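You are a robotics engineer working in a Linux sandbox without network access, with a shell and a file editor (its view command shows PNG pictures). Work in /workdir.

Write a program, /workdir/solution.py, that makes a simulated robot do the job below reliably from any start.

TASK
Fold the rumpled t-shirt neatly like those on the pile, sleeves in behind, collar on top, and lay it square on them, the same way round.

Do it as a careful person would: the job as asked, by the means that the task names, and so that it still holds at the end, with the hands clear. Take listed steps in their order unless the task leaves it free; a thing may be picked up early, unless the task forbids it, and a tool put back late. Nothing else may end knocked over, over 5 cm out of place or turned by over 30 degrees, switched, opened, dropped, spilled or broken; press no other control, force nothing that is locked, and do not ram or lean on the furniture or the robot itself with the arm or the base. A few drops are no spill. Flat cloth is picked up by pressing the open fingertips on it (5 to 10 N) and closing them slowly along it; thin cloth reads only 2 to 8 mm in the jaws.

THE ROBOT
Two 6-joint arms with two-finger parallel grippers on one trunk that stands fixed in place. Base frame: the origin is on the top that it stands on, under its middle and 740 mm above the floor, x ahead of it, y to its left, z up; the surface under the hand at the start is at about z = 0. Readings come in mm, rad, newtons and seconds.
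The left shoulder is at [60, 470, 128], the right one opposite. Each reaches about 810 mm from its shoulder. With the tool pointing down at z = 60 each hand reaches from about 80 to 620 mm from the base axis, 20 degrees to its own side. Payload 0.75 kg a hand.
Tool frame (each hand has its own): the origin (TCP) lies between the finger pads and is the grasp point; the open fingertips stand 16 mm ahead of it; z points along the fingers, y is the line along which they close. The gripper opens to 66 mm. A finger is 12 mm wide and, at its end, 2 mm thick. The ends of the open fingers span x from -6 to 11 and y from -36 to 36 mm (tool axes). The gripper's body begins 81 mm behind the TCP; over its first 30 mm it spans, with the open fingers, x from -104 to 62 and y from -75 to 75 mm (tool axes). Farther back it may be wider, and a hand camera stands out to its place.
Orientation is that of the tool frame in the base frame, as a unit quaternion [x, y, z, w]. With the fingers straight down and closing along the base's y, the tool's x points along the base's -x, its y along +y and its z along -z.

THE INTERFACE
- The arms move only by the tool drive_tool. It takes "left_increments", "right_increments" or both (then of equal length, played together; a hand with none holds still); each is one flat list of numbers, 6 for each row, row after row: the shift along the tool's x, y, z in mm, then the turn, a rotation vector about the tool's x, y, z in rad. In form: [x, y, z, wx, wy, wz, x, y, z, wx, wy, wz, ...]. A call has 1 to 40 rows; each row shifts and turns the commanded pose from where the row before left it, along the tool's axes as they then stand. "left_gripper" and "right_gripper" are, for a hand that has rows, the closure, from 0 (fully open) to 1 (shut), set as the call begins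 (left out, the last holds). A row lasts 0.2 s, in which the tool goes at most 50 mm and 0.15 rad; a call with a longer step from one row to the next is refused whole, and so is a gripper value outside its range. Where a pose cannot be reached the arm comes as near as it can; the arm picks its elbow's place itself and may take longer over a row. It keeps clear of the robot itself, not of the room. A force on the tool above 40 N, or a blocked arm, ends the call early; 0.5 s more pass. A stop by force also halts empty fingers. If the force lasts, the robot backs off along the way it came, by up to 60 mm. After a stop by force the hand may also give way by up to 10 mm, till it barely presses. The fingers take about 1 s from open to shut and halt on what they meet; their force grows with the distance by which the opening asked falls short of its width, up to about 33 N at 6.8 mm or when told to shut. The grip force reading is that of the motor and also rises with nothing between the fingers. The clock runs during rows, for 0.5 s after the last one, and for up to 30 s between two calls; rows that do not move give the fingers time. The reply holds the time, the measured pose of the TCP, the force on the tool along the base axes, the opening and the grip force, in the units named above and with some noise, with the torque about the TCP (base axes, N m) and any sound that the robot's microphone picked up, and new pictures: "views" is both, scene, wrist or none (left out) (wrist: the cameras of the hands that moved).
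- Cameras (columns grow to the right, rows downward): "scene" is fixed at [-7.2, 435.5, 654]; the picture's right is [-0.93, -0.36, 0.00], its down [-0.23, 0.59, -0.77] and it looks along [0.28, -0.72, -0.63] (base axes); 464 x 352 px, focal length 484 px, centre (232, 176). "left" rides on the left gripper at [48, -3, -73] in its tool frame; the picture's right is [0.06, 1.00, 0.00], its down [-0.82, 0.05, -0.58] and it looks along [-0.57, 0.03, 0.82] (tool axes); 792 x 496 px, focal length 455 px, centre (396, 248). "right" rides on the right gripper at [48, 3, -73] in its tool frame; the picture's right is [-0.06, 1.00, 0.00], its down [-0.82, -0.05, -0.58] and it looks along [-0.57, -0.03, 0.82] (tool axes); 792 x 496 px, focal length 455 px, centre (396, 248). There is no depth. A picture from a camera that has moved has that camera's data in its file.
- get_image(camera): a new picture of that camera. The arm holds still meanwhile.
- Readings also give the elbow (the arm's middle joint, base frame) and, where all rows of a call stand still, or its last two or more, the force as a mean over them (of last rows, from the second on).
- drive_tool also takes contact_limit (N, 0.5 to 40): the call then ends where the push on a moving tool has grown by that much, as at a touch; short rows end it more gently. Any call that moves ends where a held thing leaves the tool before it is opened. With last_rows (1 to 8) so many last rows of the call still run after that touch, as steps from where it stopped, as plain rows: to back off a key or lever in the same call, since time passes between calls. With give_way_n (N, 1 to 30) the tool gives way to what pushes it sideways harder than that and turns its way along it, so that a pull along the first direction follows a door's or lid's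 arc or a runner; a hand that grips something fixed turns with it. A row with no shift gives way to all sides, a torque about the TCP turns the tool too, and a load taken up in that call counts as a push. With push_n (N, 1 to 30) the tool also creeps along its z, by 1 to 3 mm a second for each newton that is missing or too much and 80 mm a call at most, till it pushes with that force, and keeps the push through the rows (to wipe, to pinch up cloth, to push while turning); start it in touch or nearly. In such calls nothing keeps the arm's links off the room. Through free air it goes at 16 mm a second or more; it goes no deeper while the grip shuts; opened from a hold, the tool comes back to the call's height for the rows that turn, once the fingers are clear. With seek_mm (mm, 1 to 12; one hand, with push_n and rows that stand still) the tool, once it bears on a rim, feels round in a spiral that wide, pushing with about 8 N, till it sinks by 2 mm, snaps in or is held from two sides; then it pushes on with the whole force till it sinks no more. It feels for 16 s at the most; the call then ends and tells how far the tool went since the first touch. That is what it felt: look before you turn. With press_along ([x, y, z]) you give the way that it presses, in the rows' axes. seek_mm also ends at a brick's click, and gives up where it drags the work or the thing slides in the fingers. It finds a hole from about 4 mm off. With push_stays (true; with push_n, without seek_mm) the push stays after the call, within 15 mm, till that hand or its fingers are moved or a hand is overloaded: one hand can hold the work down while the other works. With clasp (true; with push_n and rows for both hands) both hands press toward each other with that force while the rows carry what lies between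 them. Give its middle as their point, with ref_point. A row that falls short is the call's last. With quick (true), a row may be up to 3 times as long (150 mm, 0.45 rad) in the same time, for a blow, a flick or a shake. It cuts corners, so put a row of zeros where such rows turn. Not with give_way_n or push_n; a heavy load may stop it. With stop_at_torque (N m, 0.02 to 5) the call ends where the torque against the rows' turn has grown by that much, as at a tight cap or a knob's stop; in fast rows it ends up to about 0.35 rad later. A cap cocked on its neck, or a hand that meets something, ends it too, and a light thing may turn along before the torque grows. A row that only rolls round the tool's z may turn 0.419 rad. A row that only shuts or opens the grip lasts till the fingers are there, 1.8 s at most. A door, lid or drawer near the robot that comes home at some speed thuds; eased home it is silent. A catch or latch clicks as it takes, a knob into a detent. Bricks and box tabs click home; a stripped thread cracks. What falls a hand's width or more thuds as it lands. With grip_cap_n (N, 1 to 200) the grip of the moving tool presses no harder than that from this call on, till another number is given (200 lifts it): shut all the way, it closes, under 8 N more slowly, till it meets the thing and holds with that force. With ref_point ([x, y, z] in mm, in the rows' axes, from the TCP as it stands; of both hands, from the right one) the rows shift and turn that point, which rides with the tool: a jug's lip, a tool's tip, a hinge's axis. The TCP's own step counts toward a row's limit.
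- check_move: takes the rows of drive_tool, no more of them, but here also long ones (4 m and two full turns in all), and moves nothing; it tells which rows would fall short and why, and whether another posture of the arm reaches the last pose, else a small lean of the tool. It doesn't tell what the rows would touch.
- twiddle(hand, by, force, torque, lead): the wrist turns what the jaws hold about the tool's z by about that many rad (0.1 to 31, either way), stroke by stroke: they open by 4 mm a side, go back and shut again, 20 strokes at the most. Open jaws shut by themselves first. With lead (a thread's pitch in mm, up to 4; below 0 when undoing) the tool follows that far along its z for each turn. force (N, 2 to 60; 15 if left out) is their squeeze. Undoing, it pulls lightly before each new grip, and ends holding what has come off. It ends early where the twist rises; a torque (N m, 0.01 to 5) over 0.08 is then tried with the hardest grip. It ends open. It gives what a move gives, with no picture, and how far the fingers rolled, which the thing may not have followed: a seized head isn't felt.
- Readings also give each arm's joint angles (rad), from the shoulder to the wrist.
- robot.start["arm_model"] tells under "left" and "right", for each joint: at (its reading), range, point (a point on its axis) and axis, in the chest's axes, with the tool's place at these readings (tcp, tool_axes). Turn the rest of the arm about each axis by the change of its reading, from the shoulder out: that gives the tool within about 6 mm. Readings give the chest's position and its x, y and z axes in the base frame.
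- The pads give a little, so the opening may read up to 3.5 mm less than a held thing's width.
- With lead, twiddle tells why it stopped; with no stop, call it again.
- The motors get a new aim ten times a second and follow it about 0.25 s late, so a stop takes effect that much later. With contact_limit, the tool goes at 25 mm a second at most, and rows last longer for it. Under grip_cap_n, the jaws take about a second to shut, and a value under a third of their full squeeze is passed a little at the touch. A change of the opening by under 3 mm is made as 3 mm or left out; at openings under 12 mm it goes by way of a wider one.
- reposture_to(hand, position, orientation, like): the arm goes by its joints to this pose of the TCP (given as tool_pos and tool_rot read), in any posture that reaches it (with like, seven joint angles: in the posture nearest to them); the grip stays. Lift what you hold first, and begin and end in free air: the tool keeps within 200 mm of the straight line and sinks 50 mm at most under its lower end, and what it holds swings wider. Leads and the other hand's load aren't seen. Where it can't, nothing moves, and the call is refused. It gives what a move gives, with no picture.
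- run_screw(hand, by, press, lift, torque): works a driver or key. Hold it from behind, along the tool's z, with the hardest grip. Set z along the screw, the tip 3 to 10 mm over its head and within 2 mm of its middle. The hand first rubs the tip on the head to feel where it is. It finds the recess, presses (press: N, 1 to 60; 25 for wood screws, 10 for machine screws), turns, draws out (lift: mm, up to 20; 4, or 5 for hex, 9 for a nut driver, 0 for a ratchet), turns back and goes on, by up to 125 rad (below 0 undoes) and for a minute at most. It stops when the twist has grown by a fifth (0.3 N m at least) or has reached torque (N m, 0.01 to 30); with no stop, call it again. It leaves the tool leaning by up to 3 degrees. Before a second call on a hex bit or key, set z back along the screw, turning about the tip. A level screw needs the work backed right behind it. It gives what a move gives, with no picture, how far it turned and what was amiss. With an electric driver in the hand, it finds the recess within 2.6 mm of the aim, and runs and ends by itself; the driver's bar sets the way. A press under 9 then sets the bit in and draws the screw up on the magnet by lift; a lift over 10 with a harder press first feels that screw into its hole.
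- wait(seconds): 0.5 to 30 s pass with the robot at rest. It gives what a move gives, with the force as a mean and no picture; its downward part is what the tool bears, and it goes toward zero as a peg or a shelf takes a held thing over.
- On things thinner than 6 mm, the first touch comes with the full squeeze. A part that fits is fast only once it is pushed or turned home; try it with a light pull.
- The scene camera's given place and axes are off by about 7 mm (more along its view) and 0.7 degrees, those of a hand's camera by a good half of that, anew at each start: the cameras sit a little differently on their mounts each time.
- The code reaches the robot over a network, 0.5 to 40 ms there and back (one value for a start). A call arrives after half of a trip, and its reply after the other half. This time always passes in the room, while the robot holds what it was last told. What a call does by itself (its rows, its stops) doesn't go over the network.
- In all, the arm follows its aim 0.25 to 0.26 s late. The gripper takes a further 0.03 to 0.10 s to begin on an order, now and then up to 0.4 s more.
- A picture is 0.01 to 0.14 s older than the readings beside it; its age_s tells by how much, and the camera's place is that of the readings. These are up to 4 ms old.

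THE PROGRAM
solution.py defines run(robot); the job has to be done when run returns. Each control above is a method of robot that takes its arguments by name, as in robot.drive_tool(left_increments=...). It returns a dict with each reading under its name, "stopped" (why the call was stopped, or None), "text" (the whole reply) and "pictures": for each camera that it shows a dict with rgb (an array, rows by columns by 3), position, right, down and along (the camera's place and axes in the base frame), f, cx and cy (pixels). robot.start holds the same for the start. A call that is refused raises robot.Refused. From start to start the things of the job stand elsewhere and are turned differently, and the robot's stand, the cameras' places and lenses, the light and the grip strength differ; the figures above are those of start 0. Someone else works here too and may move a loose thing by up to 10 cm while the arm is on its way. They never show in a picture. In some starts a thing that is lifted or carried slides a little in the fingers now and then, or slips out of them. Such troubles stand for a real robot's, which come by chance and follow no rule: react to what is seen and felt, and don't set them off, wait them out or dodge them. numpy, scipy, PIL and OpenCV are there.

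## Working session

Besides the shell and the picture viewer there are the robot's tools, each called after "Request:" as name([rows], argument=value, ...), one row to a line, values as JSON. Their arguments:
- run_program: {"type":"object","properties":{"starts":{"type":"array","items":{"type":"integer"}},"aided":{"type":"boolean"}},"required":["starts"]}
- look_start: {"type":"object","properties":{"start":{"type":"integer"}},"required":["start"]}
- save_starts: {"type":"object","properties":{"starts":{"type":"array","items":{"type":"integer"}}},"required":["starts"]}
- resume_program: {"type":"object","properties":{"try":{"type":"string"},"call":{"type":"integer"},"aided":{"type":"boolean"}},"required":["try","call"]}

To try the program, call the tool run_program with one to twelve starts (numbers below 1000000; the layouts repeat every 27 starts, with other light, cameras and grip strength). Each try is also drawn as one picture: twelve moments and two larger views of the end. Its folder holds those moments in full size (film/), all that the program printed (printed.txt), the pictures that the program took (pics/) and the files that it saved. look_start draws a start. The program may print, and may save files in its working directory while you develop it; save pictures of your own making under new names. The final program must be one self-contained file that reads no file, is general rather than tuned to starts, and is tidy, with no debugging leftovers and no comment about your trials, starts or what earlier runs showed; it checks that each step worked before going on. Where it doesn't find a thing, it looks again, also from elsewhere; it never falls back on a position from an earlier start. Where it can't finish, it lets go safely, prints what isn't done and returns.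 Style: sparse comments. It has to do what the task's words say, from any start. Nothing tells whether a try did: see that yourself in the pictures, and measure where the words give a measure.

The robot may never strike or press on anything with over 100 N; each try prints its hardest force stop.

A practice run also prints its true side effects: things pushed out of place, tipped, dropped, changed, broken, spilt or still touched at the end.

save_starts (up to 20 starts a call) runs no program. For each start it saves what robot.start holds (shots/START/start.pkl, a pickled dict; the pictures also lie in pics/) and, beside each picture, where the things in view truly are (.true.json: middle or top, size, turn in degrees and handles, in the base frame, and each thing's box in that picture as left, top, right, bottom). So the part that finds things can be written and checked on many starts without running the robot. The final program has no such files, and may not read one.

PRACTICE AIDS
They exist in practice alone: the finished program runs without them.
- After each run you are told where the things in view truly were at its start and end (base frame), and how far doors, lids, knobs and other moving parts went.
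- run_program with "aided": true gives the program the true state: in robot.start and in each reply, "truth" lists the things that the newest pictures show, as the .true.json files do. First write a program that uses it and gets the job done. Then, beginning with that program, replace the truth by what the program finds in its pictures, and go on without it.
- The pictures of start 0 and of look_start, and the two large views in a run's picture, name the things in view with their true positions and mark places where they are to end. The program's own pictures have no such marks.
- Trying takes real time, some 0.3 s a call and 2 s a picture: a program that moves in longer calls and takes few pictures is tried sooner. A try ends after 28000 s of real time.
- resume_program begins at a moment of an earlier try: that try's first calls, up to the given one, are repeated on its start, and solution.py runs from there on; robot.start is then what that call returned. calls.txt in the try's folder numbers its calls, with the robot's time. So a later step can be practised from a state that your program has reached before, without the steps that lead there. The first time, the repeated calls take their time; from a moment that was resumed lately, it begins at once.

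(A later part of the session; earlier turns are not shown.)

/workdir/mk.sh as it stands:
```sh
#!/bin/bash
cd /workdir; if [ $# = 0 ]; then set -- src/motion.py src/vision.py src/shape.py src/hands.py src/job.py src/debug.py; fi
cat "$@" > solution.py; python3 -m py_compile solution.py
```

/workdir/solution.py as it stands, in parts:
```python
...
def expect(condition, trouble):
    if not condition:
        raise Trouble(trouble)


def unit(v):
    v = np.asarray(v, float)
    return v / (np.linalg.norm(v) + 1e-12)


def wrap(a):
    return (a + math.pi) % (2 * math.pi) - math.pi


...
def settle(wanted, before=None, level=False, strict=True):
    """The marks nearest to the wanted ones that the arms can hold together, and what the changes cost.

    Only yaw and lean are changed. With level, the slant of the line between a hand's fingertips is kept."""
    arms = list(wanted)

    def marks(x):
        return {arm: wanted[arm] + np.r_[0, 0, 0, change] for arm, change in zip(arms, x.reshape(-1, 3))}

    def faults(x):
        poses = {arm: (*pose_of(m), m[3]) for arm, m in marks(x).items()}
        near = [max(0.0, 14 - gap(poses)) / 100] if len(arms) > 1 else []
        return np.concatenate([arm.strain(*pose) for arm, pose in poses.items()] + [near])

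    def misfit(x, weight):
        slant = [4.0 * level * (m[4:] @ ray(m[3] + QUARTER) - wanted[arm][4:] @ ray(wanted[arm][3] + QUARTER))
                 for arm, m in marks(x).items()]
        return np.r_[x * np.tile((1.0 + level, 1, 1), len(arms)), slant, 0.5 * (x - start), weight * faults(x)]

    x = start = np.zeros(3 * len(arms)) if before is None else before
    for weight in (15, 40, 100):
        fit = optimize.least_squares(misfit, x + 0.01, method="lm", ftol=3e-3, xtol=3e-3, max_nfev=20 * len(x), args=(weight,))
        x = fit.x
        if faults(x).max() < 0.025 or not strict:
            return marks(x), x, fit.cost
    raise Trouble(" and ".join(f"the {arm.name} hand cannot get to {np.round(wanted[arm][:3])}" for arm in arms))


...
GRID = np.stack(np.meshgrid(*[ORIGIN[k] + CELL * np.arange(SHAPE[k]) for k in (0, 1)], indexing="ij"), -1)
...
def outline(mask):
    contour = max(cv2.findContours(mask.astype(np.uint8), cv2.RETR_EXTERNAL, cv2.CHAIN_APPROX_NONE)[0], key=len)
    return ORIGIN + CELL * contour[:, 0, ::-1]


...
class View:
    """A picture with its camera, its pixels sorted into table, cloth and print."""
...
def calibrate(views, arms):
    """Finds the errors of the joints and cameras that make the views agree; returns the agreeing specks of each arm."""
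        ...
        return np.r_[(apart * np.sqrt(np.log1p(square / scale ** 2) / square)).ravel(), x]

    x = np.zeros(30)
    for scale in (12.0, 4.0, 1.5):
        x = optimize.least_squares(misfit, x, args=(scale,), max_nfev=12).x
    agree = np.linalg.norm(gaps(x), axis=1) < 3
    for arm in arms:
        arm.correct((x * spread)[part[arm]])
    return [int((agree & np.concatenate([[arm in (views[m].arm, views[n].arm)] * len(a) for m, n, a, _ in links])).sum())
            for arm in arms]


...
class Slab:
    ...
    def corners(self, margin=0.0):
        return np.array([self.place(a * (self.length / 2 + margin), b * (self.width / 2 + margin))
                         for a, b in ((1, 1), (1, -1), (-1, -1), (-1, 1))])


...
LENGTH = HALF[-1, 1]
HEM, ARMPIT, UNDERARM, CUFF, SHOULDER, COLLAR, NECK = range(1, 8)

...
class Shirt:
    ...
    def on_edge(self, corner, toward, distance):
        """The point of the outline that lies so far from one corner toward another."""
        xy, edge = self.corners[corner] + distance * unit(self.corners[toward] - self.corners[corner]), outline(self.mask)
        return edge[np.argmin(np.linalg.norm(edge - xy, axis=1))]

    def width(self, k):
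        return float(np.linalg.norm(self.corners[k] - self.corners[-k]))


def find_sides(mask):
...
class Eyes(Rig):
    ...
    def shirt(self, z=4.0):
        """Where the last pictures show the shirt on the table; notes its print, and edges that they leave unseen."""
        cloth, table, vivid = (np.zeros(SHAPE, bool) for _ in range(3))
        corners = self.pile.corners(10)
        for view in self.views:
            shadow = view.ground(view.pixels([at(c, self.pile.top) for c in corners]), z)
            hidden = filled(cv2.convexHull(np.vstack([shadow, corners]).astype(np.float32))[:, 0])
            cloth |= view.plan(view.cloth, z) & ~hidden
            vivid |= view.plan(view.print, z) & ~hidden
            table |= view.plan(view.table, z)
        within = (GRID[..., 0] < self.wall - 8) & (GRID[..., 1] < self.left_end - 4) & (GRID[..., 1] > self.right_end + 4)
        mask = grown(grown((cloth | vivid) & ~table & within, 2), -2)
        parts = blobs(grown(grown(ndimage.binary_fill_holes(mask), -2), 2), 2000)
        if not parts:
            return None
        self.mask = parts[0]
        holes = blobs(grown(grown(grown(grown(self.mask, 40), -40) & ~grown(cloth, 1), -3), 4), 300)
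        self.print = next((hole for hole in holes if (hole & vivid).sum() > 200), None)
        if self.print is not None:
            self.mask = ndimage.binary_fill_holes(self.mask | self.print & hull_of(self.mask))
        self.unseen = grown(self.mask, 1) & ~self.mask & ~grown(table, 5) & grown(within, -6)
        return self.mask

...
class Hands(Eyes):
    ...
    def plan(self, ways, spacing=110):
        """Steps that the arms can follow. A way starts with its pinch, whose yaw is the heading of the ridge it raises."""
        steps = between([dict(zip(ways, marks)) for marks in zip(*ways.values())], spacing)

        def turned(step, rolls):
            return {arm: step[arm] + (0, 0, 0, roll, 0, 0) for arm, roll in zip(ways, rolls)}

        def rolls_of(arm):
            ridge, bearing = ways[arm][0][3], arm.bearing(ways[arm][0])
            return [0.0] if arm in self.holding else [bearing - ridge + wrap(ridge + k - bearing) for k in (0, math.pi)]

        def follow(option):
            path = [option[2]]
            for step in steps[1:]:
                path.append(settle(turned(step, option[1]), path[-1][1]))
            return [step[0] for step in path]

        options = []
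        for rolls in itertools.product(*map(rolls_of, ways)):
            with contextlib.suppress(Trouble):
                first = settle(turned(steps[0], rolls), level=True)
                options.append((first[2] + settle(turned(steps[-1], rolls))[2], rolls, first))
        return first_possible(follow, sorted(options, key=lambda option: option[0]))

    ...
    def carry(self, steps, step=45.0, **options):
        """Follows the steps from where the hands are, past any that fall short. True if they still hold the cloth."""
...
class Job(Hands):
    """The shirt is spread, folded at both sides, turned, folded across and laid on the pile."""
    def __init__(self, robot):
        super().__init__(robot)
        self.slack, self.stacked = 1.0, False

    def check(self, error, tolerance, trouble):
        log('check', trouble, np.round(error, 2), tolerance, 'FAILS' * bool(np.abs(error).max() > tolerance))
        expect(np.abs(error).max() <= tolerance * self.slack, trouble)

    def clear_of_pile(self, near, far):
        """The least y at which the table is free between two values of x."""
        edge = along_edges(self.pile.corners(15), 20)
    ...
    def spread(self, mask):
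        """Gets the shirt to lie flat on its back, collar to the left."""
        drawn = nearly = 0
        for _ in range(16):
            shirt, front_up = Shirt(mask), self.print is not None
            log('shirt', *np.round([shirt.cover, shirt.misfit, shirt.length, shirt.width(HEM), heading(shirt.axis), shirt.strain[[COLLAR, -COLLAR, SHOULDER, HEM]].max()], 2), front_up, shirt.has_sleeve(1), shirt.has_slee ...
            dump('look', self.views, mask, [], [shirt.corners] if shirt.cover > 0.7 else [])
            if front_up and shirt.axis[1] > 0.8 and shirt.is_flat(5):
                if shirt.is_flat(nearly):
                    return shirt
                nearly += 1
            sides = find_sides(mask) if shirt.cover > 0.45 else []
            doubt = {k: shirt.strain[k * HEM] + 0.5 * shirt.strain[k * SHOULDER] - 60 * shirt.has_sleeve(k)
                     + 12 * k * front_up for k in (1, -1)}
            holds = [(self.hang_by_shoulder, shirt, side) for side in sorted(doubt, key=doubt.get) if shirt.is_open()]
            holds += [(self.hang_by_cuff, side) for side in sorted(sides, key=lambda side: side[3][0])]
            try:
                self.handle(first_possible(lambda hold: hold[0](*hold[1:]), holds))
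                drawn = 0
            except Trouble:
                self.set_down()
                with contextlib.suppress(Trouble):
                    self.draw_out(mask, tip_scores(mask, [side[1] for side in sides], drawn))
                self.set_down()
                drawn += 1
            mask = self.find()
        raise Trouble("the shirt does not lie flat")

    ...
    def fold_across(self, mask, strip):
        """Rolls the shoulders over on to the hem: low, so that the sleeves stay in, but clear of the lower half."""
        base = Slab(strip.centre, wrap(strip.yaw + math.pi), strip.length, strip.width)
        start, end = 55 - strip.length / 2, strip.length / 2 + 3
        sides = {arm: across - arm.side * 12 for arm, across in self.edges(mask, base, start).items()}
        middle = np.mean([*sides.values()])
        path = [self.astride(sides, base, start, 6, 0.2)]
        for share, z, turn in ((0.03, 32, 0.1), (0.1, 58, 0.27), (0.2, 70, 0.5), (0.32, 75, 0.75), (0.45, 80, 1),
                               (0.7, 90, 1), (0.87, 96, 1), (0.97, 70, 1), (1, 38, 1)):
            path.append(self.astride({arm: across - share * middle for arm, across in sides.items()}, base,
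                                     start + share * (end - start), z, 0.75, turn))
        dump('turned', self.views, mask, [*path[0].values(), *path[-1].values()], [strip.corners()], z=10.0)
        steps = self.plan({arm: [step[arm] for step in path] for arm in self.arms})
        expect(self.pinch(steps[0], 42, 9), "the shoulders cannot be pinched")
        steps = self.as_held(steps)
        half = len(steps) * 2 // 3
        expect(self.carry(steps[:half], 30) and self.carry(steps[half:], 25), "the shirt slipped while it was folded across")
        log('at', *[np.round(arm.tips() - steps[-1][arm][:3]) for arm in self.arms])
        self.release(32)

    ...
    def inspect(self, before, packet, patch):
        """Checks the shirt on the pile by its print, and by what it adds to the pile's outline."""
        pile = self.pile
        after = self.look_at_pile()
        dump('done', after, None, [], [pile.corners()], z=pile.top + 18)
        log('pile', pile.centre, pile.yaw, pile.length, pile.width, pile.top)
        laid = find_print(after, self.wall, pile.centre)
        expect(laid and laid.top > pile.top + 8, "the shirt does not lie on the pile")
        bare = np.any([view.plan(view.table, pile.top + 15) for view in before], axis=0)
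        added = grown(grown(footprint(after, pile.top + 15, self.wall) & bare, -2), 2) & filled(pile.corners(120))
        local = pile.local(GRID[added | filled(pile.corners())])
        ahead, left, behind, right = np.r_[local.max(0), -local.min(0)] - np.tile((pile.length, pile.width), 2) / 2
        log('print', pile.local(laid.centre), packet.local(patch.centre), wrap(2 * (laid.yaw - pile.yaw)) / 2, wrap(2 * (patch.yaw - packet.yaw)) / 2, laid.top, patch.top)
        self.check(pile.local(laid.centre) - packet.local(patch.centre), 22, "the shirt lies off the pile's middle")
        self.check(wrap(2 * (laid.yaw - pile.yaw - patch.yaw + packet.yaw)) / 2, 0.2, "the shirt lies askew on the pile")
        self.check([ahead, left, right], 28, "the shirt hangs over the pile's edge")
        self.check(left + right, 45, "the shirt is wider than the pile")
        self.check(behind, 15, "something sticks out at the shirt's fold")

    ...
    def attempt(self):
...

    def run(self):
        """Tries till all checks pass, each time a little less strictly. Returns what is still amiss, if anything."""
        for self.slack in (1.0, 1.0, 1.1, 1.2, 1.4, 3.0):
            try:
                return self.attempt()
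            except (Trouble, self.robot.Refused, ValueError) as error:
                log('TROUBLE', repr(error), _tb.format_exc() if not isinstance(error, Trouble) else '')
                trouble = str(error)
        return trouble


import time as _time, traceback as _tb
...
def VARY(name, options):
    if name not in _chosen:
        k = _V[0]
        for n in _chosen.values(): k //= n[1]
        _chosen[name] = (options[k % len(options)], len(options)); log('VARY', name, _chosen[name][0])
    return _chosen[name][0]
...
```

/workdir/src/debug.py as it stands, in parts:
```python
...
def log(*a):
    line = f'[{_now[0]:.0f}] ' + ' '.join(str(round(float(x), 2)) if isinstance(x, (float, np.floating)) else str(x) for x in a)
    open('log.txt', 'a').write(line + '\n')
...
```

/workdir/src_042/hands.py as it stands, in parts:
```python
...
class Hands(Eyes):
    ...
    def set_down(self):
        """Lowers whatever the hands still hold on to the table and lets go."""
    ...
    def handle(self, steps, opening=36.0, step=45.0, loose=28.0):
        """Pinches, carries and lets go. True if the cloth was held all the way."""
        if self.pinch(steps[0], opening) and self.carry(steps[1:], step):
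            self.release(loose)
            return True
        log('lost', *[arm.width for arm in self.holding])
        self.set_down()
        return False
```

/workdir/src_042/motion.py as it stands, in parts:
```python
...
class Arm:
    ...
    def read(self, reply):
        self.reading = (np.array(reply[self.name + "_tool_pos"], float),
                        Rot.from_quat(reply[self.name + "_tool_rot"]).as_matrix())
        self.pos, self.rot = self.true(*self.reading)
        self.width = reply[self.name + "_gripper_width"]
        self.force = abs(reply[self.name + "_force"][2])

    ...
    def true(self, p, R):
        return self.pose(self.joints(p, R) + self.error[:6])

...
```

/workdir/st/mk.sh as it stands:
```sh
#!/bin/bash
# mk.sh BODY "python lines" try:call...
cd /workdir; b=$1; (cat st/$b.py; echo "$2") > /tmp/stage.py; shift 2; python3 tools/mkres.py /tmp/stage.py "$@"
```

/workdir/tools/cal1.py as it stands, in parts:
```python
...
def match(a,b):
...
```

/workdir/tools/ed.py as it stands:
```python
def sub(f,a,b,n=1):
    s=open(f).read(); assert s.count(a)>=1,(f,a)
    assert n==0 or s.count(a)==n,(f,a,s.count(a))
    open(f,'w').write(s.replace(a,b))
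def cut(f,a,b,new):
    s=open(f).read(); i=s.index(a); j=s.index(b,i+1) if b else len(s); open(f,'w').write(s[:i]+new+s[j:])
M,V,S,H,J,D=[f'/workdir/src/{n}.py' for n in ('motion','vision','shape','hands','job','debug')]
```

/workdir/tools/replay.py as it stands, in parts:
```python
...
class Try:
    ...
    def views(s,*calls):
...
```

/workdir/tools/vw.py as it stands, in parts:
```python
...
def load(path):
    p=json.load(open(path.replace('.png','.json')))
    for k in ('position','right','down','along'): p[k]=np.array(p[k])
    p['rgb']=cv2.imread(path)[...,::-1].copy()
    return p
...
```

View /workdir/view/a.png

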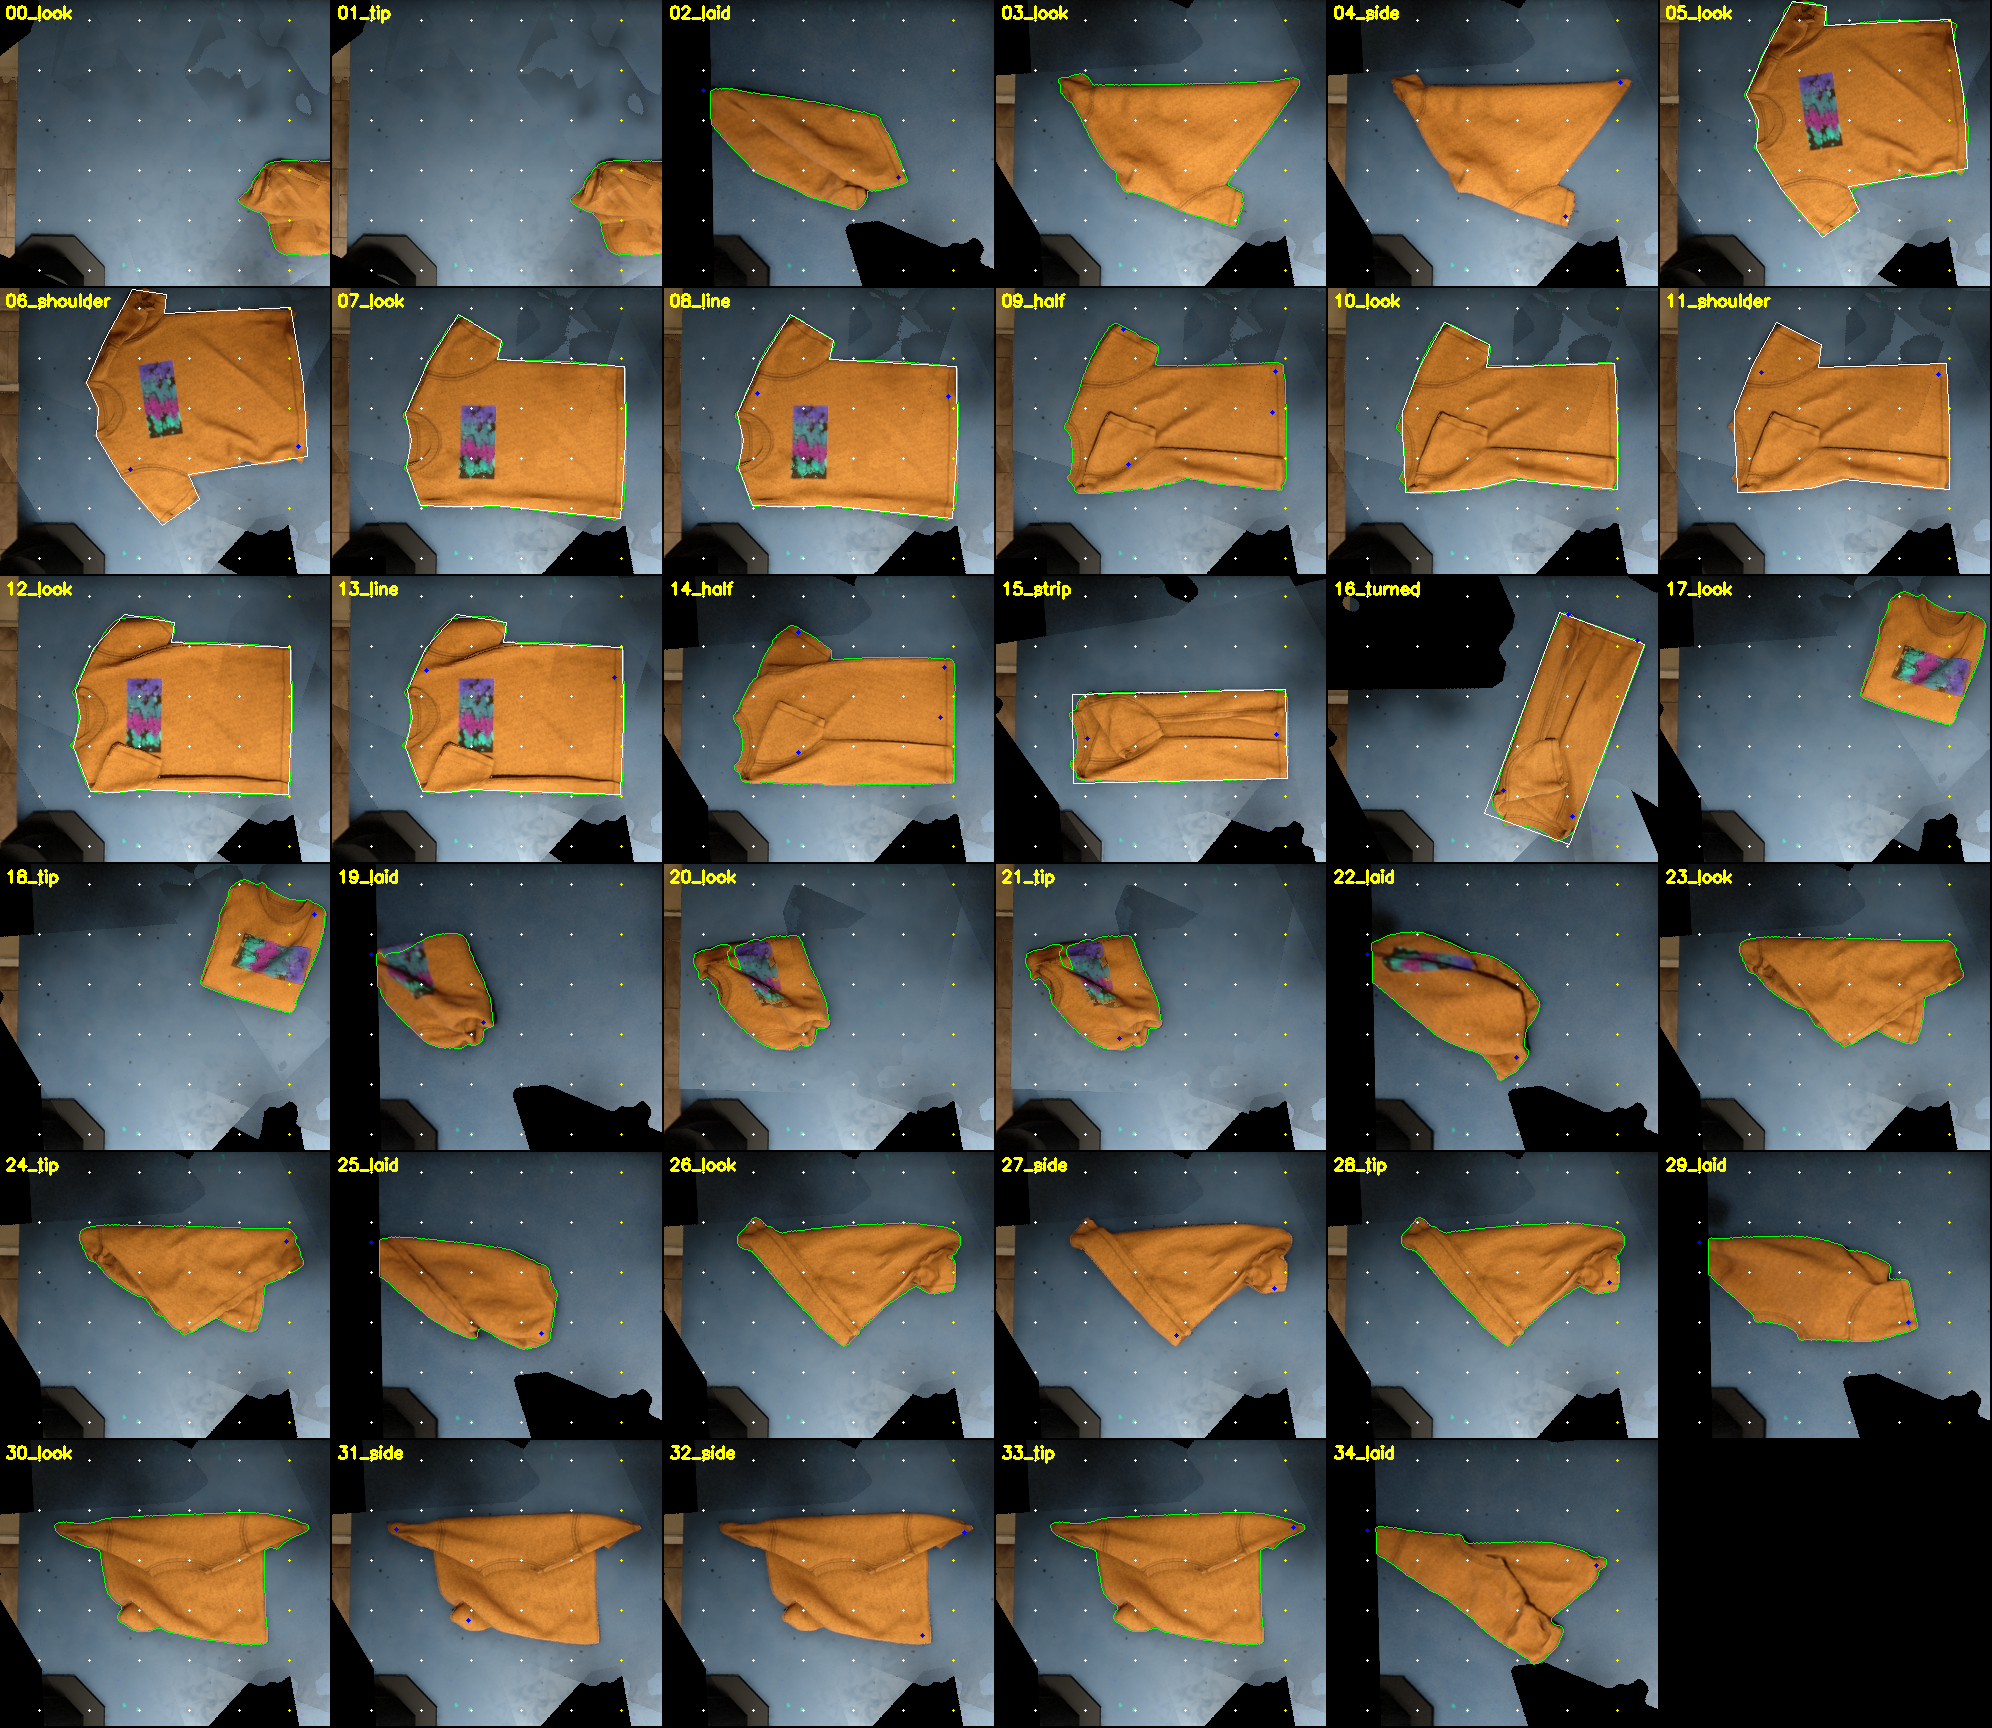

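```bash
cd /workdir && cat > /tmp/t4.py <<'EOF'
import glob,re,json,numpy as np,os
for d in sorted(glob.glob('/workdir/runs/042_start*')):
    L=open(d+'/log.txt').read().split('\n')
    ks=[(i,re.match(r'\[(\d+)\] pile \[(.*?)\] (\S+) (\S+) (\S+)',l)) for i,l in enumerate(L)]; ks=[k for k in ks if k[1]]
    if not ks: continue
    i,k=ks[-1]; c=np.array(k[2].split(),float); yaw=float(k[3])
    tf=sorted(glob.glob(d+'/pics/*.true.json'))
    if not tf: print(os.listdir(d)); break
    for f in tf:
        t=[x for x in json.load(open(f))['things'] if 'folded' in x['name'] and x['centre'][2]>25]
        if t: P=t[0]
    Y=np.radians(P['yaw']+90); R=np.array([[np.cos(Y),-np.sin(Y)],[np.sin(Y),np.cos(Y)]]); C=np.array(P['centre'][:2])
    tr=[m for m in L[:i] if 'truth' in m][-1]; cs=(np.array(eval(re.search(r"'corners': (\[\[.*?\]\])",tr)[1]))[:,:2]-C)@R
    o=np.array([cs[np.argmax(cs@v)] for v in ((1,1),(1,-1),(-1,-1),(-1,1))])
    print(d[-3:],'vision-true',np.round((c-C)@R,1),round(np.degrees(yaw-Y),1),'front',o[:2,0].round(),'rear',o[2:,0].round(),'left',o[[0,3],1].round(),'right',o[1:3,1].round(), 'mid', o.mean(0).round())
EOF
python3 /tmp/t4.py; ls runs/042_start124 runs/042_start124/pics | head -40; python3 -m pyflakes --version
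```

```text
['state.pkl', 'd08_line.png', 'm08_line.png', 'log.txt', 'film', 'm11_turned.png', 'calls.txt', 'solution.py', 'm01_tip.png', 'd12_packet.png', 'd06_shoulder.png', 'd09_half.png', 'd03_look.png', 'd07_look.png', 'm02_laid.png', 'm00_look.png', 'd05_look.png', 'm10_strip.png', 'm07_look.png', 'd13_done.png', 'm05_look.png', 'm12_packet.png', 'm09_half.png', 'printed.txt', 'd10_strip.png', 'd11_turned.png', 'd04_side.png', 'pics', 'd01_tip.png', 'd00_look.png', 'd02_laid.png', 'm03_look.png', 'film.png']
runs/042_start124:
calls.txt
d00_look.png
d01_tip.png
d02_laid.png
d03_look.png
d04_side.png
d05_look.png
d06_shoulder.png
d07_look.png
d08_line.png
d09_half.png
d10_strip.png
d11_turned.png
d12_packet.png
d13_done.png
film
film.png
log.txt
m00_look.png
m01_tip.png
m02_laid.png
m03_look.png
m05_look.png
m07_look.png
m08_line.png
m09_half.png
m10_strip.png
m11_turned.png
m12_packet.png
pics
printed.txt
solution.py
state.pkl

runs/042_start124/pics:
000_left.json
000_left.png
000_right.json
000_right.png
python3.13: No module named pyflakes
```

```bash
cd /workdir && python3 - <<'EOF'
s=open('/tmp/t4.py').read()
a=s.index("    tf=sorted"); b=s.index("    Y=np")
s=s[:a]+"    x,y,w={124:(177,-183,-75),125:(201,-214,-75),126:(247,-282,-108),127:(257,-218,-88),128:(254,-268,-67),129:(236,-271,-74),130:(234,-202,-97),131:(124,-230,-100),132:(108,-223,-89),133:(175,-212,-70),134:(228,-270,-107)}[int(d[-3:])]; P=dict(centre=(x,y),yaw=w)\n"+s[b:]
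exec(s)
EOF
```

```text
124 vision-true [ 1.2 -1. ] -0.1 front [105.  97.] rear [-111.  -93.] left [82. 97.] right [-97. -89.] mid [-1. -2.]
125 vision-true [-4.9 -0.7] 0.5 front [ 95. 101.] rear [-102. -111.] left [88. 86.] right [ -84. -100.] mid [-4. -2.]
126 vision-true [-1.1 -0.8] 0.2 front [91. 92.] rear [-114. -121.] left [80. 77.] right [ -92. -101.] mid [-13.  -9.]
127 vision-true [-4.8  0.5] -1.4 front [92. 93.] rear [-108. -102.] left [75. 86.] right [-95. -90.] mid [-6. -6.]
128 vision-true [-9.4 -1.5] -0.1 front [ 97. 102.] rear [-103. -111.] left [80. 83.] right [-91. -93.] mid [-4. -5.]
129 vision-true [-2.7  2.1] 1.2 front [ 98. 100.] rear [-109. -112.] left [81. 89.] right [-81. -89.] mid [-6.  0.]
130 vision-true [0.  0.4] -0.4 front [98. 91.] rear [-112. -111.] left [97. 96.] right [-84. -88.] mid [-8.  5.]
131 vision-true [-1.7 -2.9] 0.8 front [97. 92.] rear [-112. -101.] left [84. 87.] right [-99. -89.] mid [-6. -4.]
132 vision-true [10.1 -0.7] 0.7 front [ 88. 110.] rear [-101. -107.] left [90. 76.] right [ -85. -101.] mid [-3. -5.]
133 vision-true [-1.4 -5.4] -0.5 front [107. 105.] rear [ -94. -100.] left [89. 95.] right [ -85. -101.] mid [ 5. -1.]
134 vision-true [-2.5 -2.7] -0.2 front [91. 98.] rear [-101. -111.] left [82. 70.] right [-101. -102.] mid [ -6. -13.]
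```

```bash
cd /workdir && python3 - <<'EOF'
exec(open('tools/ed.py').read())
sub(J,"self.slack, self.stacked = 1.0, False","self.slack, self.flaws, self.stacked = 1.0, [], False")
sub(J,'''        expect(np.abs(error).max() <= tolerance * self.slack, trouble)
''','''        expect(np.abs(error).max() <= tolerance * self.slack, trouble)
        if np.abs(error).max() > tolerance:
            self.flaws.append(trouble)
''')
sub(J,'''        self.set_down()
        mask = None
''','''        self.set_down()
        mask, self.flaws = None, []
''')
cut(J,"    def run(self):",None,'''    def run(self):
        """Folds the shirt afresh till all checks pass, in the end less strictly. Returns what is still amiss."""
        for self.slack in (1.0, 1.0, 1.1, 1.2, 1.4, 3.0):
            try:
                self.attempt()
                break
            except (Trouble, self.robot.Refused, ValueError) as error:
                log('TROUBLE', repr(error), _tb.format_exc() if not isinstance(error, Trouble) else '')
                self.flaws.append(str(error))
        return self.flaws
''')
EOF
cat > src/main.py <<'EOF'


def run(robot):
    job = Job(robot)
    try:
        flaws = job.run()
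    finally:
        for step in (job.set_down, job.park):
            with contextlib.suppress(Trouble, robot.Refused):
                step()
    if flaws:
        print("Not done: " + "; ".join(dict.fromkeys(flaws)) + ".")
    else:
        print("The shirt lies folded on the pile.")
EOF
cat > tools/final.py <<'EOF'
"""Builds the tidy solution.py from src/"""
import re,ast,subprocess
text='"""Folds a rumpled t-shirt and lays it on the pile. Lengths are in mm, angles in rad."""\n'+''.join(open(f'/workdir/src/{n}.py').read() for n in ('motion','vision','shape','hands','job','main'))
text=''.join(l for l in text.splitlines(True) if not re.match(r'\s*(log|dump)\(',l))
assert not re.search(r'\b(?<!np\.)(log|dump|VARY|_tb)\b',text), re.findall(r'.*\b(?<!np\.)(?:log|dump|VARY|_tb)\b.*',text)
open('/workdir/solution.py','w').write(text); tree=ast.parse(text)
names=[n.name for n in ast.walk(tree) if isinstance(n,(ast.FunctionDef,ast.ClassDef))]+[t.id for n in ast.walk(tree) if isinstance(n,ast.Name) and isinstance(n.ctx,ast.Store) for t in [n]]+[n.attr for n in ast.walk(tree) if isinstance(n,ast.Attribute) and isinstance(n.ctx,ast.Store)]
used={n.id for n in ast.walk(tree) if isinstance(n,ast.Name) and isinstance(n.ctx,ast.Load)}|{n.attr for n in ast.walk(tree) if isinstance(n,ast.Attribute) and isinstance(n.ctx,ast.Load)}
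print('unused',sorted(set(names)-used)); print('lines',text.count('\n'),'long',[(i+1,len(l)) for i,l in enumerate(text.splitlines()) if len(l)>120])
EOF
python3 tools/final.py; grep -n "shirt.width\|\.width(" solution.py; sed -n 52,72p src/hands.py
```

```text
unused ['ARMPIT', 'NECK', 'UNDERARM', '_']
lines 1386 long [(229, 127), (487, 121), (672, 122), (909, 122), (946, 123), (1288, 125), (1330, 121)]
            routes.append((min(gaps), paths))
            if min(gaps) > min(30, gaps[0] - 3, gaps[-1] - 3):
                break
        room, paths = max(routes, key=lambda option: option[0])
        log('gap', room, leave, arrive) if room < 12 else None
        expect(room > min(-10, gaps[0] - 3), "the hands are in each other's way")
        arrived = self.move({arm: paths[arm] for arm in goals}, step=80, turn=0.25, quick=True, **options)
        expect(not self.last["stopped"], "a hand met something on its way")
        return arrived

    def overhead(self, arm, xy, height=520.0, back=40.0):
        """A pose from which the hand's camera, rolled to the top, looks down on xy."""
        bearing = -arm.side * min(-arm.side * arm.bearing(xy), arm.SWING - 0.04)
        reach = np.linalg.norm(xy - arm.shoulder[:2])
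        for back, roll in itertools.product(np.arange(back, 500.0, 20.0), (2.92, 2.8)):
            lean = 0.6 + math.atan2(back - 40, height + 90)
            pose = (at(arm.shoulder[:2] + (reach - back) * ray(bearing), height),
                    tool_axes(bearing + roll * arm.side, lean, bearing))
            if arm.reaches(*pose):
                return pose
        return self.parked(arm)
```

```bash
cd /workdir && python3 - <<'EOF'
exec(open('tools/ed.py').read())
sub(S,'''
    def width(self, k):
        return float(np.linalg.norm(self.corners[k] - self.corners[-k]))
''','')
sub(J,"shirt.width(HEM), ","")
sub(S,"HEM, ARMPIT, UNDERARM, CUFF, SHOULDER, COLLAR, NECK = range(1, 8)","# Corners of a pattern; those of its other side have the negative index.\nHEM, CUFF, SHOULDER, COLLAR = 1, 4, 5, 6")
sub(J,"except (Trouble, self.robot.Refused, ValueError) as error:","except (Trouble, self.robot.Refused, ValueError, IndexError, cv2.error) as error:")
sub(M,'''        fit = optimize.least_squares(misfit, x + 0.01, method="lm", ftol=3e-3, xtol=3e-3, max_nfev=20 * len(x), args=(weight,))''','''        fit = optimize.least_squares(misfit, x + 0.01, method="lm", ftol=3e-3, xtol=3e-3, max_nfev=20 * len(x),
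                                     args=(weight,))''')
sub(V,'''    return [int((agree & np.concatenate([[arm in (views[m].arm, views[n].arm)] * len(a) for m, n, a, _ in links])).sum())
            for arm in arms]''','''    seen_by = [(views[m].arm, views[n].arm) for m, n, specks, _ in links for _ in specks]
    return [sum(arm in pair for pair in itertools.compress(seen_by, agree)) for arm in arms]''')
sub(S,'''        xy, edge = self.corners[corner] + distance * unit(self.corners[toward] - self.corners[corner]), outline(self.mask)
''','''        xy = self.corners[corner] + distance * unit(self.corners[toward] - self.corners[corner])
        edge = outline(self.mask)
''')
sub(H,'''        within = (GRID[..., 0] < self.wall - 8) & (GRID[..., 1] < self.left_end - 4) & (GRID[..., 1] > self.right_end + 4)
''','''        x, y = np.moveaxis(GRID, -1, 0)
        within = (x < self.wall - 8) & (y < self.left_end - 4) & (y > self.right_end + 4)
''')
sub(H,'''"""Steps that the arms can follow. A way starts with its pinch, whose yaw is the heading of the ridge it raises."""''','''"""Steps that the arms can follow. A way starts with its pinch, whose yaw lies along the ridge it raises."""''')
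sub(J,'''        half = len(steps) * 2 // 3
        expect(self.carry(steps[:half], 30) and self.carry(steps[half:], 25), "the shirt slipped while it was folded across")''','''        late = len(steps) * 2 // 3
        expect(self.carry(steps[:late], 30) and self.carry(steps[late:], 25), "the shirt slipped in the last fold")''')
sub(J,'''        self.check(wrap(2 * (laid.yaw - pile.yaw - patch.yaw + packet.yaw)) / 2, 0.2, "the shirt lies askew on the pile")''','''        self.check(wrap(2 * (laid.yaw - pile.yaw - patch.yaw + packet.yaw)) / 2, 0.2, "the shirt lies askew")''')
EOF
python3 tools/final.py; sed -n '/^class Job/,$p' solution.py; grep -n "#" solution.py
```

```text
unused ['_']
lines 1387 long []
class Job(Hands):
    """The shirt is spread, folded at both sides, turned, folded across and laid on the pile."""

    def __init__(self, robot):
        super().__init__(robot)
        self.slack, self.flaws, self.stacked = 1.0, [], False

    def check(self, error, tolerance, trouble):
        expect(np.abs(error).max() <= tolerance * self.slack, trouble)
        if np.abs(error).max() > tolerance:
            self.flaws.append(trouble)

    def clear_of_pile(self, near, far):
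        """The least y at which the table is free between two values of x."""
        edge = along_edges(self.pile.corners(15), 20)
        return max([-200.0, *edge[(edge[:, 0] > near) & (edge[:, 0] < far), 1]])

    def fetch(self, xy, z=0.0):
        """Brings the shirt to the middle of the table with one hand."""
        def way(arm):
            start, end = arm.bearing(xy), arm.bearing((380, 170))
            return self.plan({arm: [mark(xy, z, start), mark(xy, 400, start), mark((320, 110), 380, end),
                                    mark((380, 170), 60, end)]})

        steps = first_possible(way, sorted(self.arms, key=lambda arm: np.linalg.norm(xy - arm.shoulder[:2])))
        self.park()
        return self.handle(steps)

    def draw_out(self, mask, scores):
        """Lifts the shirt by a tip and trails it out; its far tip is then a corner, and both are laid down taut."""
        left, right = self.arms

        def trail(score):
            xy, ridge = tip_toward(mask, score, 20)
            turn = wrap(1.2 - ridge)
            return self.plan({left: [mark(place, z, ridge + share * turn) for place, z, share in (
                (xy, 0, 0), (xy, 190, 0), ((320, 100), 570, 0.3), ((255, 10), 545, 0.5), ((262, 30), 490, 0.6),
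                ((365, 290), 240, 1), ((460, min(535, self.left_end - 45)), 35, 1))]})

        try:
            steps = first_possible(trail, scores)
        except Trouble:
            return self.fetch(GRID.reshape(-1, 2)[np.argmax(depth_in(mask))])
        self.travel({right: self.overhead(right, np.array([350.0, -300.0]), 480)})
        if not (self.pinch(steps[0]) and self.carry(steps[1:])):
            return self.set_down()
        self.views = self.shoot({right: self.overhead(right, np.array([310, 180]))})
        mask, held = self.shirt(), left.mark()
        if mask is None:
            return self.set_down()
        xy, ridge = tip_toward(mask, lambda edge: np.linalg.norm(edge - held[:2], axis=1))
        span, turn = min(np.linalg.norm(xy - held[:2]) + 25, 490), wrap(-QUARTER - ridge)
        ways = {left: [held], right: [mark(xy, 0, ridge)]}
        for x, y, z, slew in ((320, 200, 185, -0.2), (270, 150, 385, -0.25), (240, 160, 295, -0.3),
                              (360, 190, 155, -0.15), (470, 210, 12, 0)):
            half = ray(QUARTER + slew) * span / 2
            ways[left].append(mark((x, y) + half, z, held[3] + 0.3 + slew))
            ways[right].append(mark((x, y) - half, z, ridge + turn + slew))
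        return self.handle(self.plan(ways))

    def lay_flat(self, grips, across, span, seam, way, lean=0.0):
        """Steps that hang the shirt from its top and its hem and draw it down on the table, collar to the left.

        The grips lie so far across from the shirt's middle line; way is the sense along x in which it is drawn."""
        turn, drop = wrap(QUARTER - seam), across[0] + 245
        centre = min(410.0, self.wall - across[0] - 35) if way > 0 else self.wall - 305
        y = max(15.0, self.clear_of_pile(centre - 160, centre + 160) + 30)

        def swung(far):
            ways = {arm: [mark(xy, 0, seam), mark(xy, 120, seam)] for arm, xy in zip(self.arms, grips)}
            for x, z, share in ((-60, drop + 10, 0.5), (-far, drop, -0.5), (97 - far, drop - 85, 0.2),
                                (across[0] - 35, 32, 0.8), (across[0], 7, 1)):
                lead, back = share * (across[0] - across[1]), (-way * lean * (z < 40), 0)
                upper = (centre + way * x, y + math.sqrt(span ** 2 - lead ** 2))
                ways[self.left].append(mark(upper, z, seam + turn, back))
                ways[self.right].append(mark((centre + way * (x - lead), y), z, seam + turn, back))
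            return self.plan(ways)

        self.reachable({arm: mark(xy, 0, seam) for arm, xy in zip(self.arms, grips)})
        return first_possible(swung, [far for far in (272, 255, 235, 210) if centre - way * far > 80])

    def hang_by_cuff(self, side):
        """Steps that lay the shirt out on its back by a cuff and the hem's corner below it."""
        hem, cuff, seam, out = side
        grips = cuff - 14 * out - 13 * seam, hem - 13 * out + 15 * seam
        span = np.clip(np.linalg.norm(grips[0] - grips[1]) + 12, 290, 305)
        way = np.sign(out @ normal(seam)) * (-1 if self.print is None else 1)
        return self.lay_flat(grips, (221, 142), span, heading(seam), way)

    def hang_by_shoulder(self, shirt, side):
        """Steps that lay the shirt out smooth on its back by a shoulder and the hem's corner below it."""
        out = side * normal(shirt.axis)
        grips = (shirt.on_edge(side * SHOULDER, side * COLLAR, 12) - 22 * shirt.axis - 4 * out,
                 shirt.on_edge(side * HEM, -side * HEM, 22) + 16 * shirt.axis)
        return self.lay_flat(grips, (120, 133), 358, heading(shirt.axis), side * (-1 if self.print is None else 1))

    def spread(self, mask):
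        """Gets the shirt to lie flat on its back, collar to the left."""
        drawn = nearly = 0
        for _ in range(16):
            shirt, front_up = Shirt(mask), self.print is not None
            if front_up and shirt.axis[1] > 0.8 and shirt.is_flat(5):
                if shirt.is_flat(nearly):
                    return shirt
                nearly += 1
            sides = find_sides(mask) if shirt.cover > 0.45 else []
            doubt = {k: shirt.strain[k * HEM] + 0.5 * shirt.strain[k * SHOULDER] - 60 * shirt.has_sleeve(k)
                     + 12 * k * front_up for k in (1, -1)}
            holds = [(self.hang_by_shoulder, shirt, side) for side in sorted(doubt, key=doubt.get) if shirt.is_open()]
            holds += [(self.hang_by_cuff, side) for side in sorted(sides, key=lambda side: side[3][0])]
            try:
                self.handle(first_possible(lambda hold: hold[0](*hold[1:]), holds))
                drawn = 0
            except Trouble:
                self.set_down()
                with contextlib.suppress(Trouble):
                    self.draw_out(mask, tip_scores(mask, [side[1] for side in sides], drawn))
                self.set_down()
                drawn += 1
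            mask = self.find()
        raise Trouble("the shirt does not lie flat")

    def fold_first(self, shirt):
        """Lifts the shirt along the far side's fold, so that this side drops behind, and lays it down on its front."""
        line = self.pile.width / 2 + 4
        shoulder = shirt.on_edge(COLLAR, SHOULDER, (line - HALF[-1, 0]) * 1.17) - 22 * shirt.axis
        hem = shirt.on_edge(HEM, -HEM, HALF[0, 0] - line) + 16 * shirt.axis
        steps = self.lay_flat((shoulder, hem), (line, line), 376, heading(shoulder - hem), -1, 0.4)
        expect(self.handle(steps, 46), "the shirt slipped while its first side was folded")

    def fold_second(self, mask):
        """Lays the other side over the back, by its cuff and its hem's corner."""
        expect(self.print is None, "the shirt did not turn on to its front")
        edge, points, axis = outline(mask), GRID[mask], ray(QUARTER)
        for _ in range(2):
            along, across = points @ axis, points @ normal(axis)
            rows = np.array([(a, across[np.abs(along - a) < 5].min())
                             for a in np.linspace(along.min() + 40, along.max() - 70, 12)])
            slope, crease = np.polyfit(*rows.T, 1)
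            out, axis = normal(axis), unit(axis + slope * normal(axis))
        cuff = edge[np.argmax(edge @ (out + 0.35 * axis))] - 11 * out - 17 * axis
        hem = edge[np.argmax(edge @ (out - axis))] - 12 * out + 15 * axis
        ways, flaps = {}, []
        for arm, xy, less, end, up in ((self.left, cuff, 14, 36, 0), (self.right, hem, 13, 27, 8)):
            flap = xy @ out - (crease + slope * xy @ axis) - (self.pile.width - less)
            ways[arm] = [mark(xy - (flap - 16) * (1 - math.cos(s)) * out + up * s / math.pi * axis,
                              0.68 * flap * math.sin(s) + end * math.sqrt(s / math.pi), heading(axis),
                              0.75 * s / math.pi * out) for s in np.linspace(0, math.pi, 7)]
            flaps.append(flap)
        self.check(rows[:, 1] - slope * rows[:, 0] - crease, 10, "the first fold is crooked")
        self.check(flaps[0] - (HALF[CUFF - 1, 0] - self.pile.width / 2 + 7), 28, "the second sleeve does not lie flat")
        self.check(flaps[1] - (HALF[0, 0] - self.pile.width / 2 - 6), 22, "the hem does not lie flat")
        expect(self.handle(self.plan(ways), 32, 24), "the shirt slipped while its second side was folded")

    def strip_place(self):
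        """Where both hands can reach both ends of the shirt once its sides are folded in."""
        strip = Slab((min(335.0, self.wall - 286), 100.0), 2.85, LENGTH, self.pile.width)
        while self.pile.outside(along_edges(strip.corners(), 12)).min() < 40:
            strip.centre[1] += 5
        return strip

    def turn_strip(self, mask, strip, place):
        """Slides the strip round by its two ends."""
        local = strip.local(GRID[mask])
        spine = local[np.abs(local[:, 1]) < 7, 0]
        ways = {self.left: [], self.right: []}
        for share in np.linspace(0, 1, 7):
            slab = Slab(strip.centre + share * (place.centre - strip.centre),
                        strip.yaw + share * wrap(place.yaw - strip.yaw), 0, 0)
            ways[self.left].append(mark(slab.place(spine.max() - 18 + 4 * share), 0, slab.yaw))
            ways[self.right].append(mark(slab.place(spine.min() + 20 - 4 * share), 4, slab.yaw))
        self.slide(self.plan(ways))

    def align_strip(self):
        """Checks the strip and turns it till its hem points ahead; returns its mask and rectangle."""
        area, place = Slab((self.wall - 290, 210.0), QUARTER, 500, 300, 10.0), self.strip_place()
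        for _ in range(4):
            mask = self.find(area)
            axis = np.linalg.eigh(np.cov(GRID[mask].T))[1][:, 1]
            strip, widths = find_strip(mask, axis * np.sign(axis @ ray((QUARTER + place.yaw) / 2)))
            self.check(strip.length - LENGTH, 22, "the folded sides are bunched up")
            self.check(widths - (self.pile.width - 10), 26, "the sides are not folded straight")
            if abs(wrap(strip.yaw - place.yaw)) < 0.2 and np.linalg.norm(strip.centre - place.centre) < 35:
                return mask, strip
            self.turn_strip(mask, strip, place)
            area = Slab(place.centre, place.yaw, 490, 260, 10.0)
        raise Trouble("the shirt cannot be turned")

    def edges(self, mask, slab, along):
        """How far to the left of the slab's middle line the edge on each hand's side lies."""
        local = slab.local(GRID[mask])
        return dict(zip(self.arms, np.percentile(local[np.abs(local[:, 0] - along) < 10, 1], (99.5, 0.5))))

    def astride(self, sides, slab, along, z, lean=0.7, turn=0.0):
        """A mark for each hand at its edge of the slab. The hands lean inward; a turn of 1 turns the cloth over."""
        return {arm: mark(slab.place(along, across), z, slab.yaw + arm.side * turn * math.pi,
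                          -arm.side * lean * ray(slab.yaw + QUARTER)) for arm, across in sides.items()}

    def fold_across(self, mask, strip):
        """Rolls the shoulders over on to the hem: low, so that the sleeves stay in, but clear of the lower half."""
        base = Slab(strip.centre, wrap(strip.yaw + math.pi), strip.length, strip.width)
        start, end = 55 - strip.length / 2, strip.length / 2 + 3
        sides = {arm: across - arm.side * 12 for arm, across in self.edges(mask, base, start).items()}
        middle = np.mean([*sides.values()])
        path = [self.astride(sides, base, start, 6, 0.2)]
        for share, z, turn in ((0.03, 32, 0.1), (0.1, 58, 0.27), (0.2, 70, 0.5), (0.32, 75, 0.75), (0.45, 80, 1),
                               (0.7, 90, 1), (0.87, 96, 1), (0.97, 70, 1), (1, 38, 1)):
            path.append(self.astride({arm: across - share * middle for arm, across in sides.items()}, base,
                                     start + share * (end - start), z, 0.75, turn))
        steps = self.plan({arm: [step[arm] for step in path] for arm in self.arms})
        expect(self.pinch(steps[0], 42, 9), "the shoulders cannot be pinched")
        steps = self.as_held(steps)
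        late = len(steps) * 2 // 3
        expect(self.carry(steps[:late], 30) and self.carry(steps[late:], 25), "the shirt slipped in the last fold")
        self.release(32)

    def stack(self, mask, packet, under, hem):
        """Takes the packet by both edges at the shoulders, all layers together, and lays it on the pile."""
        pile, along = self.pile, min(packet.length / 2 - 55, packet.local(hem)[0] - 22)
        outer, lower = self.edges(mask, packet, along), self.edges(under, packet, along)
        sides = {arm: arm.side * (min(arm.side * outer[arm], arm.side * lower[arm]) - 11) for arm in self.arms}
        held, high = functools.partial(self.astride, sides), pile.top + 205
        first = first_possible(self.reachable, [held(pile, k - packet.length / 2, high) for k in range(24, 100, 12)])
        last = first_possible(self.reachable, [held(pile, along - k, pile.top + 32) for k in range(5, 65, 8)])
        start, end = (pile.local(step[self.left][:2])[0] for step in (first, last))
        midway = Slab((packet.centre + pile.centre) / 2, (packet.yaw + pile.yaw) / 2, 0, 0)
        path = [held(packet, along, 8, 0.15), held(packet, along - 3, 50, 0.5), held(packet, along - 20, 100),
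                held(packet, along - 85, high), held(midway, 0, high), first, held(pile, start + 3, pile.top + 165),
                held(pile, start + 15, pile.top + 125), held(pile, end - 22, pile.top + 72),
                held(pile, end + 3, pile.top + 50), last]
        steps = self.plan({arm: [step[arm] for step in path] for arm in self.arms}, 65)
        expect(self.pinch(steps[0], 48, 10), "the folded shirt cannot be pinched")
        steps = self.as_held(steps)
        lift = min(i for i, step in enumerate(steps) if step[self.left][2] > 99) + 1
        over = max(i for i, step in enumerate(steps) if step[self.left][2] > high - 1) + 1
        for part, speed in ((steps[:lift], 25), (steps[lift:over], 35), (steps[over:], 22)):
            if not self.carry(part, speed):
                self.set_down()
                patch = find_print(self.look_at_pile(), self.wall, pile.centre)
                self.stacked = not patch or pile.outside(patch.centre) > 0 or patch.top > pile.top + 8
                raise Trouble("the folded shirt slipped on its way to the pile")
        self.release(40)
        self.stacked = True

    def inspect(self, before, packet, patch):
        """Checks the shirt on the pile by its print, and by what it adds to the pile's outline."""
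        pile = self.pile
        after = self.look_at_pile()
        laid = find_print(after, self.wall, pile.centre)
        expect(laid and laid.top > pile.top + 8, "the shirt does not lie on the pile")
        bare = np.any([view.plan(view.table, pile.top + 15) for view in before], axis=0)
        added = grown(grown(footprint(after, pile.top + 15, self.wall) & bare, -2), 2) & filled(pile.corners(120))
        local = pile.local(GRID[added | filled(pile.corners())])
        ahead, left, behind, right = np.r_[local.max(0), -local.min(0)] - np.tile((pile.length, pile.width), 2) / 2
        self.check(pile.local(laid.centre) - packet.local(patch.centre), 22, "the shirt lies off the pile's middle")
        self.check(wrap(2 * (laid.yaw - pile.yaw - patch.yaw + packet.yaw)) / 2, 0.2, "the shirt lies askew")
        self.check([ahead, left, right], 28, "the shirt hangs over the pile's edge")
        self.check(left + right, 45, "the shirt is wider than the pile")
        self.check(behind, 15, "something sticks out at the shirt's fold")

    def fold(self, mask):
        shirt = self.spread(mask)
        self.locate_pile()
        self.fold_first(shirt)
        self.fold_second(self.find())
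        under, strip = self.align_strip()
        self.fold_across(under, strip)
        before = self.locate_pile()
        mask = self.find(Slab(strip.place(-125), strip.yaw, 290, 260, 20.0))
        packet, widths = find_strip(mask, -ray(strip.yaw))
        patch = find_print(self.views, self.wall, packet.centre)
        expect(self.print is not None and patch, "the shirt's front is not on top")
        self.check(packet.length - self.pile.length - 10, 20, "the folded shirt has not the pile's length")
        self.check(widths - self.pile.width - 8, 27, "the folded shirt has not the pile's width")
        self.check(packet.local(patch.centre)[1] + 6, 20, "the collar is not in the middle")
        self.stack(mask, packet, under, strip.place(-strip.length / 2))
        self.inspect(before, packet, patch)

    def attempt(self):
        self.set_down()
        mask, self.flaws = None, []
        if self.pile is None:
            self.survey()
            mask = self.shirt()
        if self.stacked:
            self.stacked = not self.fetch(self.pile.centre, self.pile.top + 15)
            expect(not self.stacked, "the shirt cannot be taken off the pile")
        self.fold(self.find() if mask is None else mask)

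    def run(self):
        """Folds the shirt afresh till all checks pass, in the end less strictly. Returns what is still amiss."""
        for self.slack in (1.0, 1.0, 1.1, 1.2, 1.4, 3.0):
            try:
                self.attempt()
                break
            except (Trouble, self.robot.Refused, ValueError, IndexError, cv2.error) as error:
                self.flaws.append(str(error))
        return self.flaws


def run(robot):
    job = Job(robot)
    try:
        flaws = job.run()
    finally:
        for step in (job.set_down, job.park):
            with contextlib.suppress(Trouble, robot.Refused):
                step()
    if flaws:
        print("Not done: " + "; ".join(dict.fromkeys(flaws)) + ".")
    else:
        print("The shirt lies folded on the pile.")
17:# The hand as balls in the tool's frame: x, y, z and radius.
21:# The forearm as balls: share of the way from the wrist to the elbow, and radius.
298:                    # A push leaves the command a little beyond what the fingers touch.
599:# Half of a flat t-shirt as (across, along from the hem): hem, armpit, cuff's corners, shoulder, collar's corner.
605:# Corners of a pattern; those of its other side have the negative index.
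```

```bash
cd /workdir && cat > /tmp/t5.py <<'EOF'
exec(open('/workdir/tools/replay.py').read())
T=Try('042_start135'); print(T.calls[:8])
for a in T.job.arms: a.error=np.zeros(12)
v=T.views(*T.calls[1:6]); sc=View(load(T.dir+'/pics/000_scene.png'))
print(calibrate([sc]+v,T.job.arms))
EOF
python3 /tmp/t5.py; ./mk.sh; python3 tools/dry.py 3 7 | cut -c1-200; python3 tools/final.py; cp solution.py final_043.py
```

```text
[0, 4, 6, 7, 9, 11, 22, 35]
[424, 412]
   run [] fetch True
3 [ 217. -230.] -0.37 bad 0 t 209 gap 10 cpu 7.4 [(-92, 46)] [255, 272, 272]
   run [] fetch True
7 [ 122. -178.] 0.12 bad 0 t 207 gap 27 cpu 7.5 [(-92, 46)] [235, 272, 272]
unused ['_']
lines 1387 long []
```

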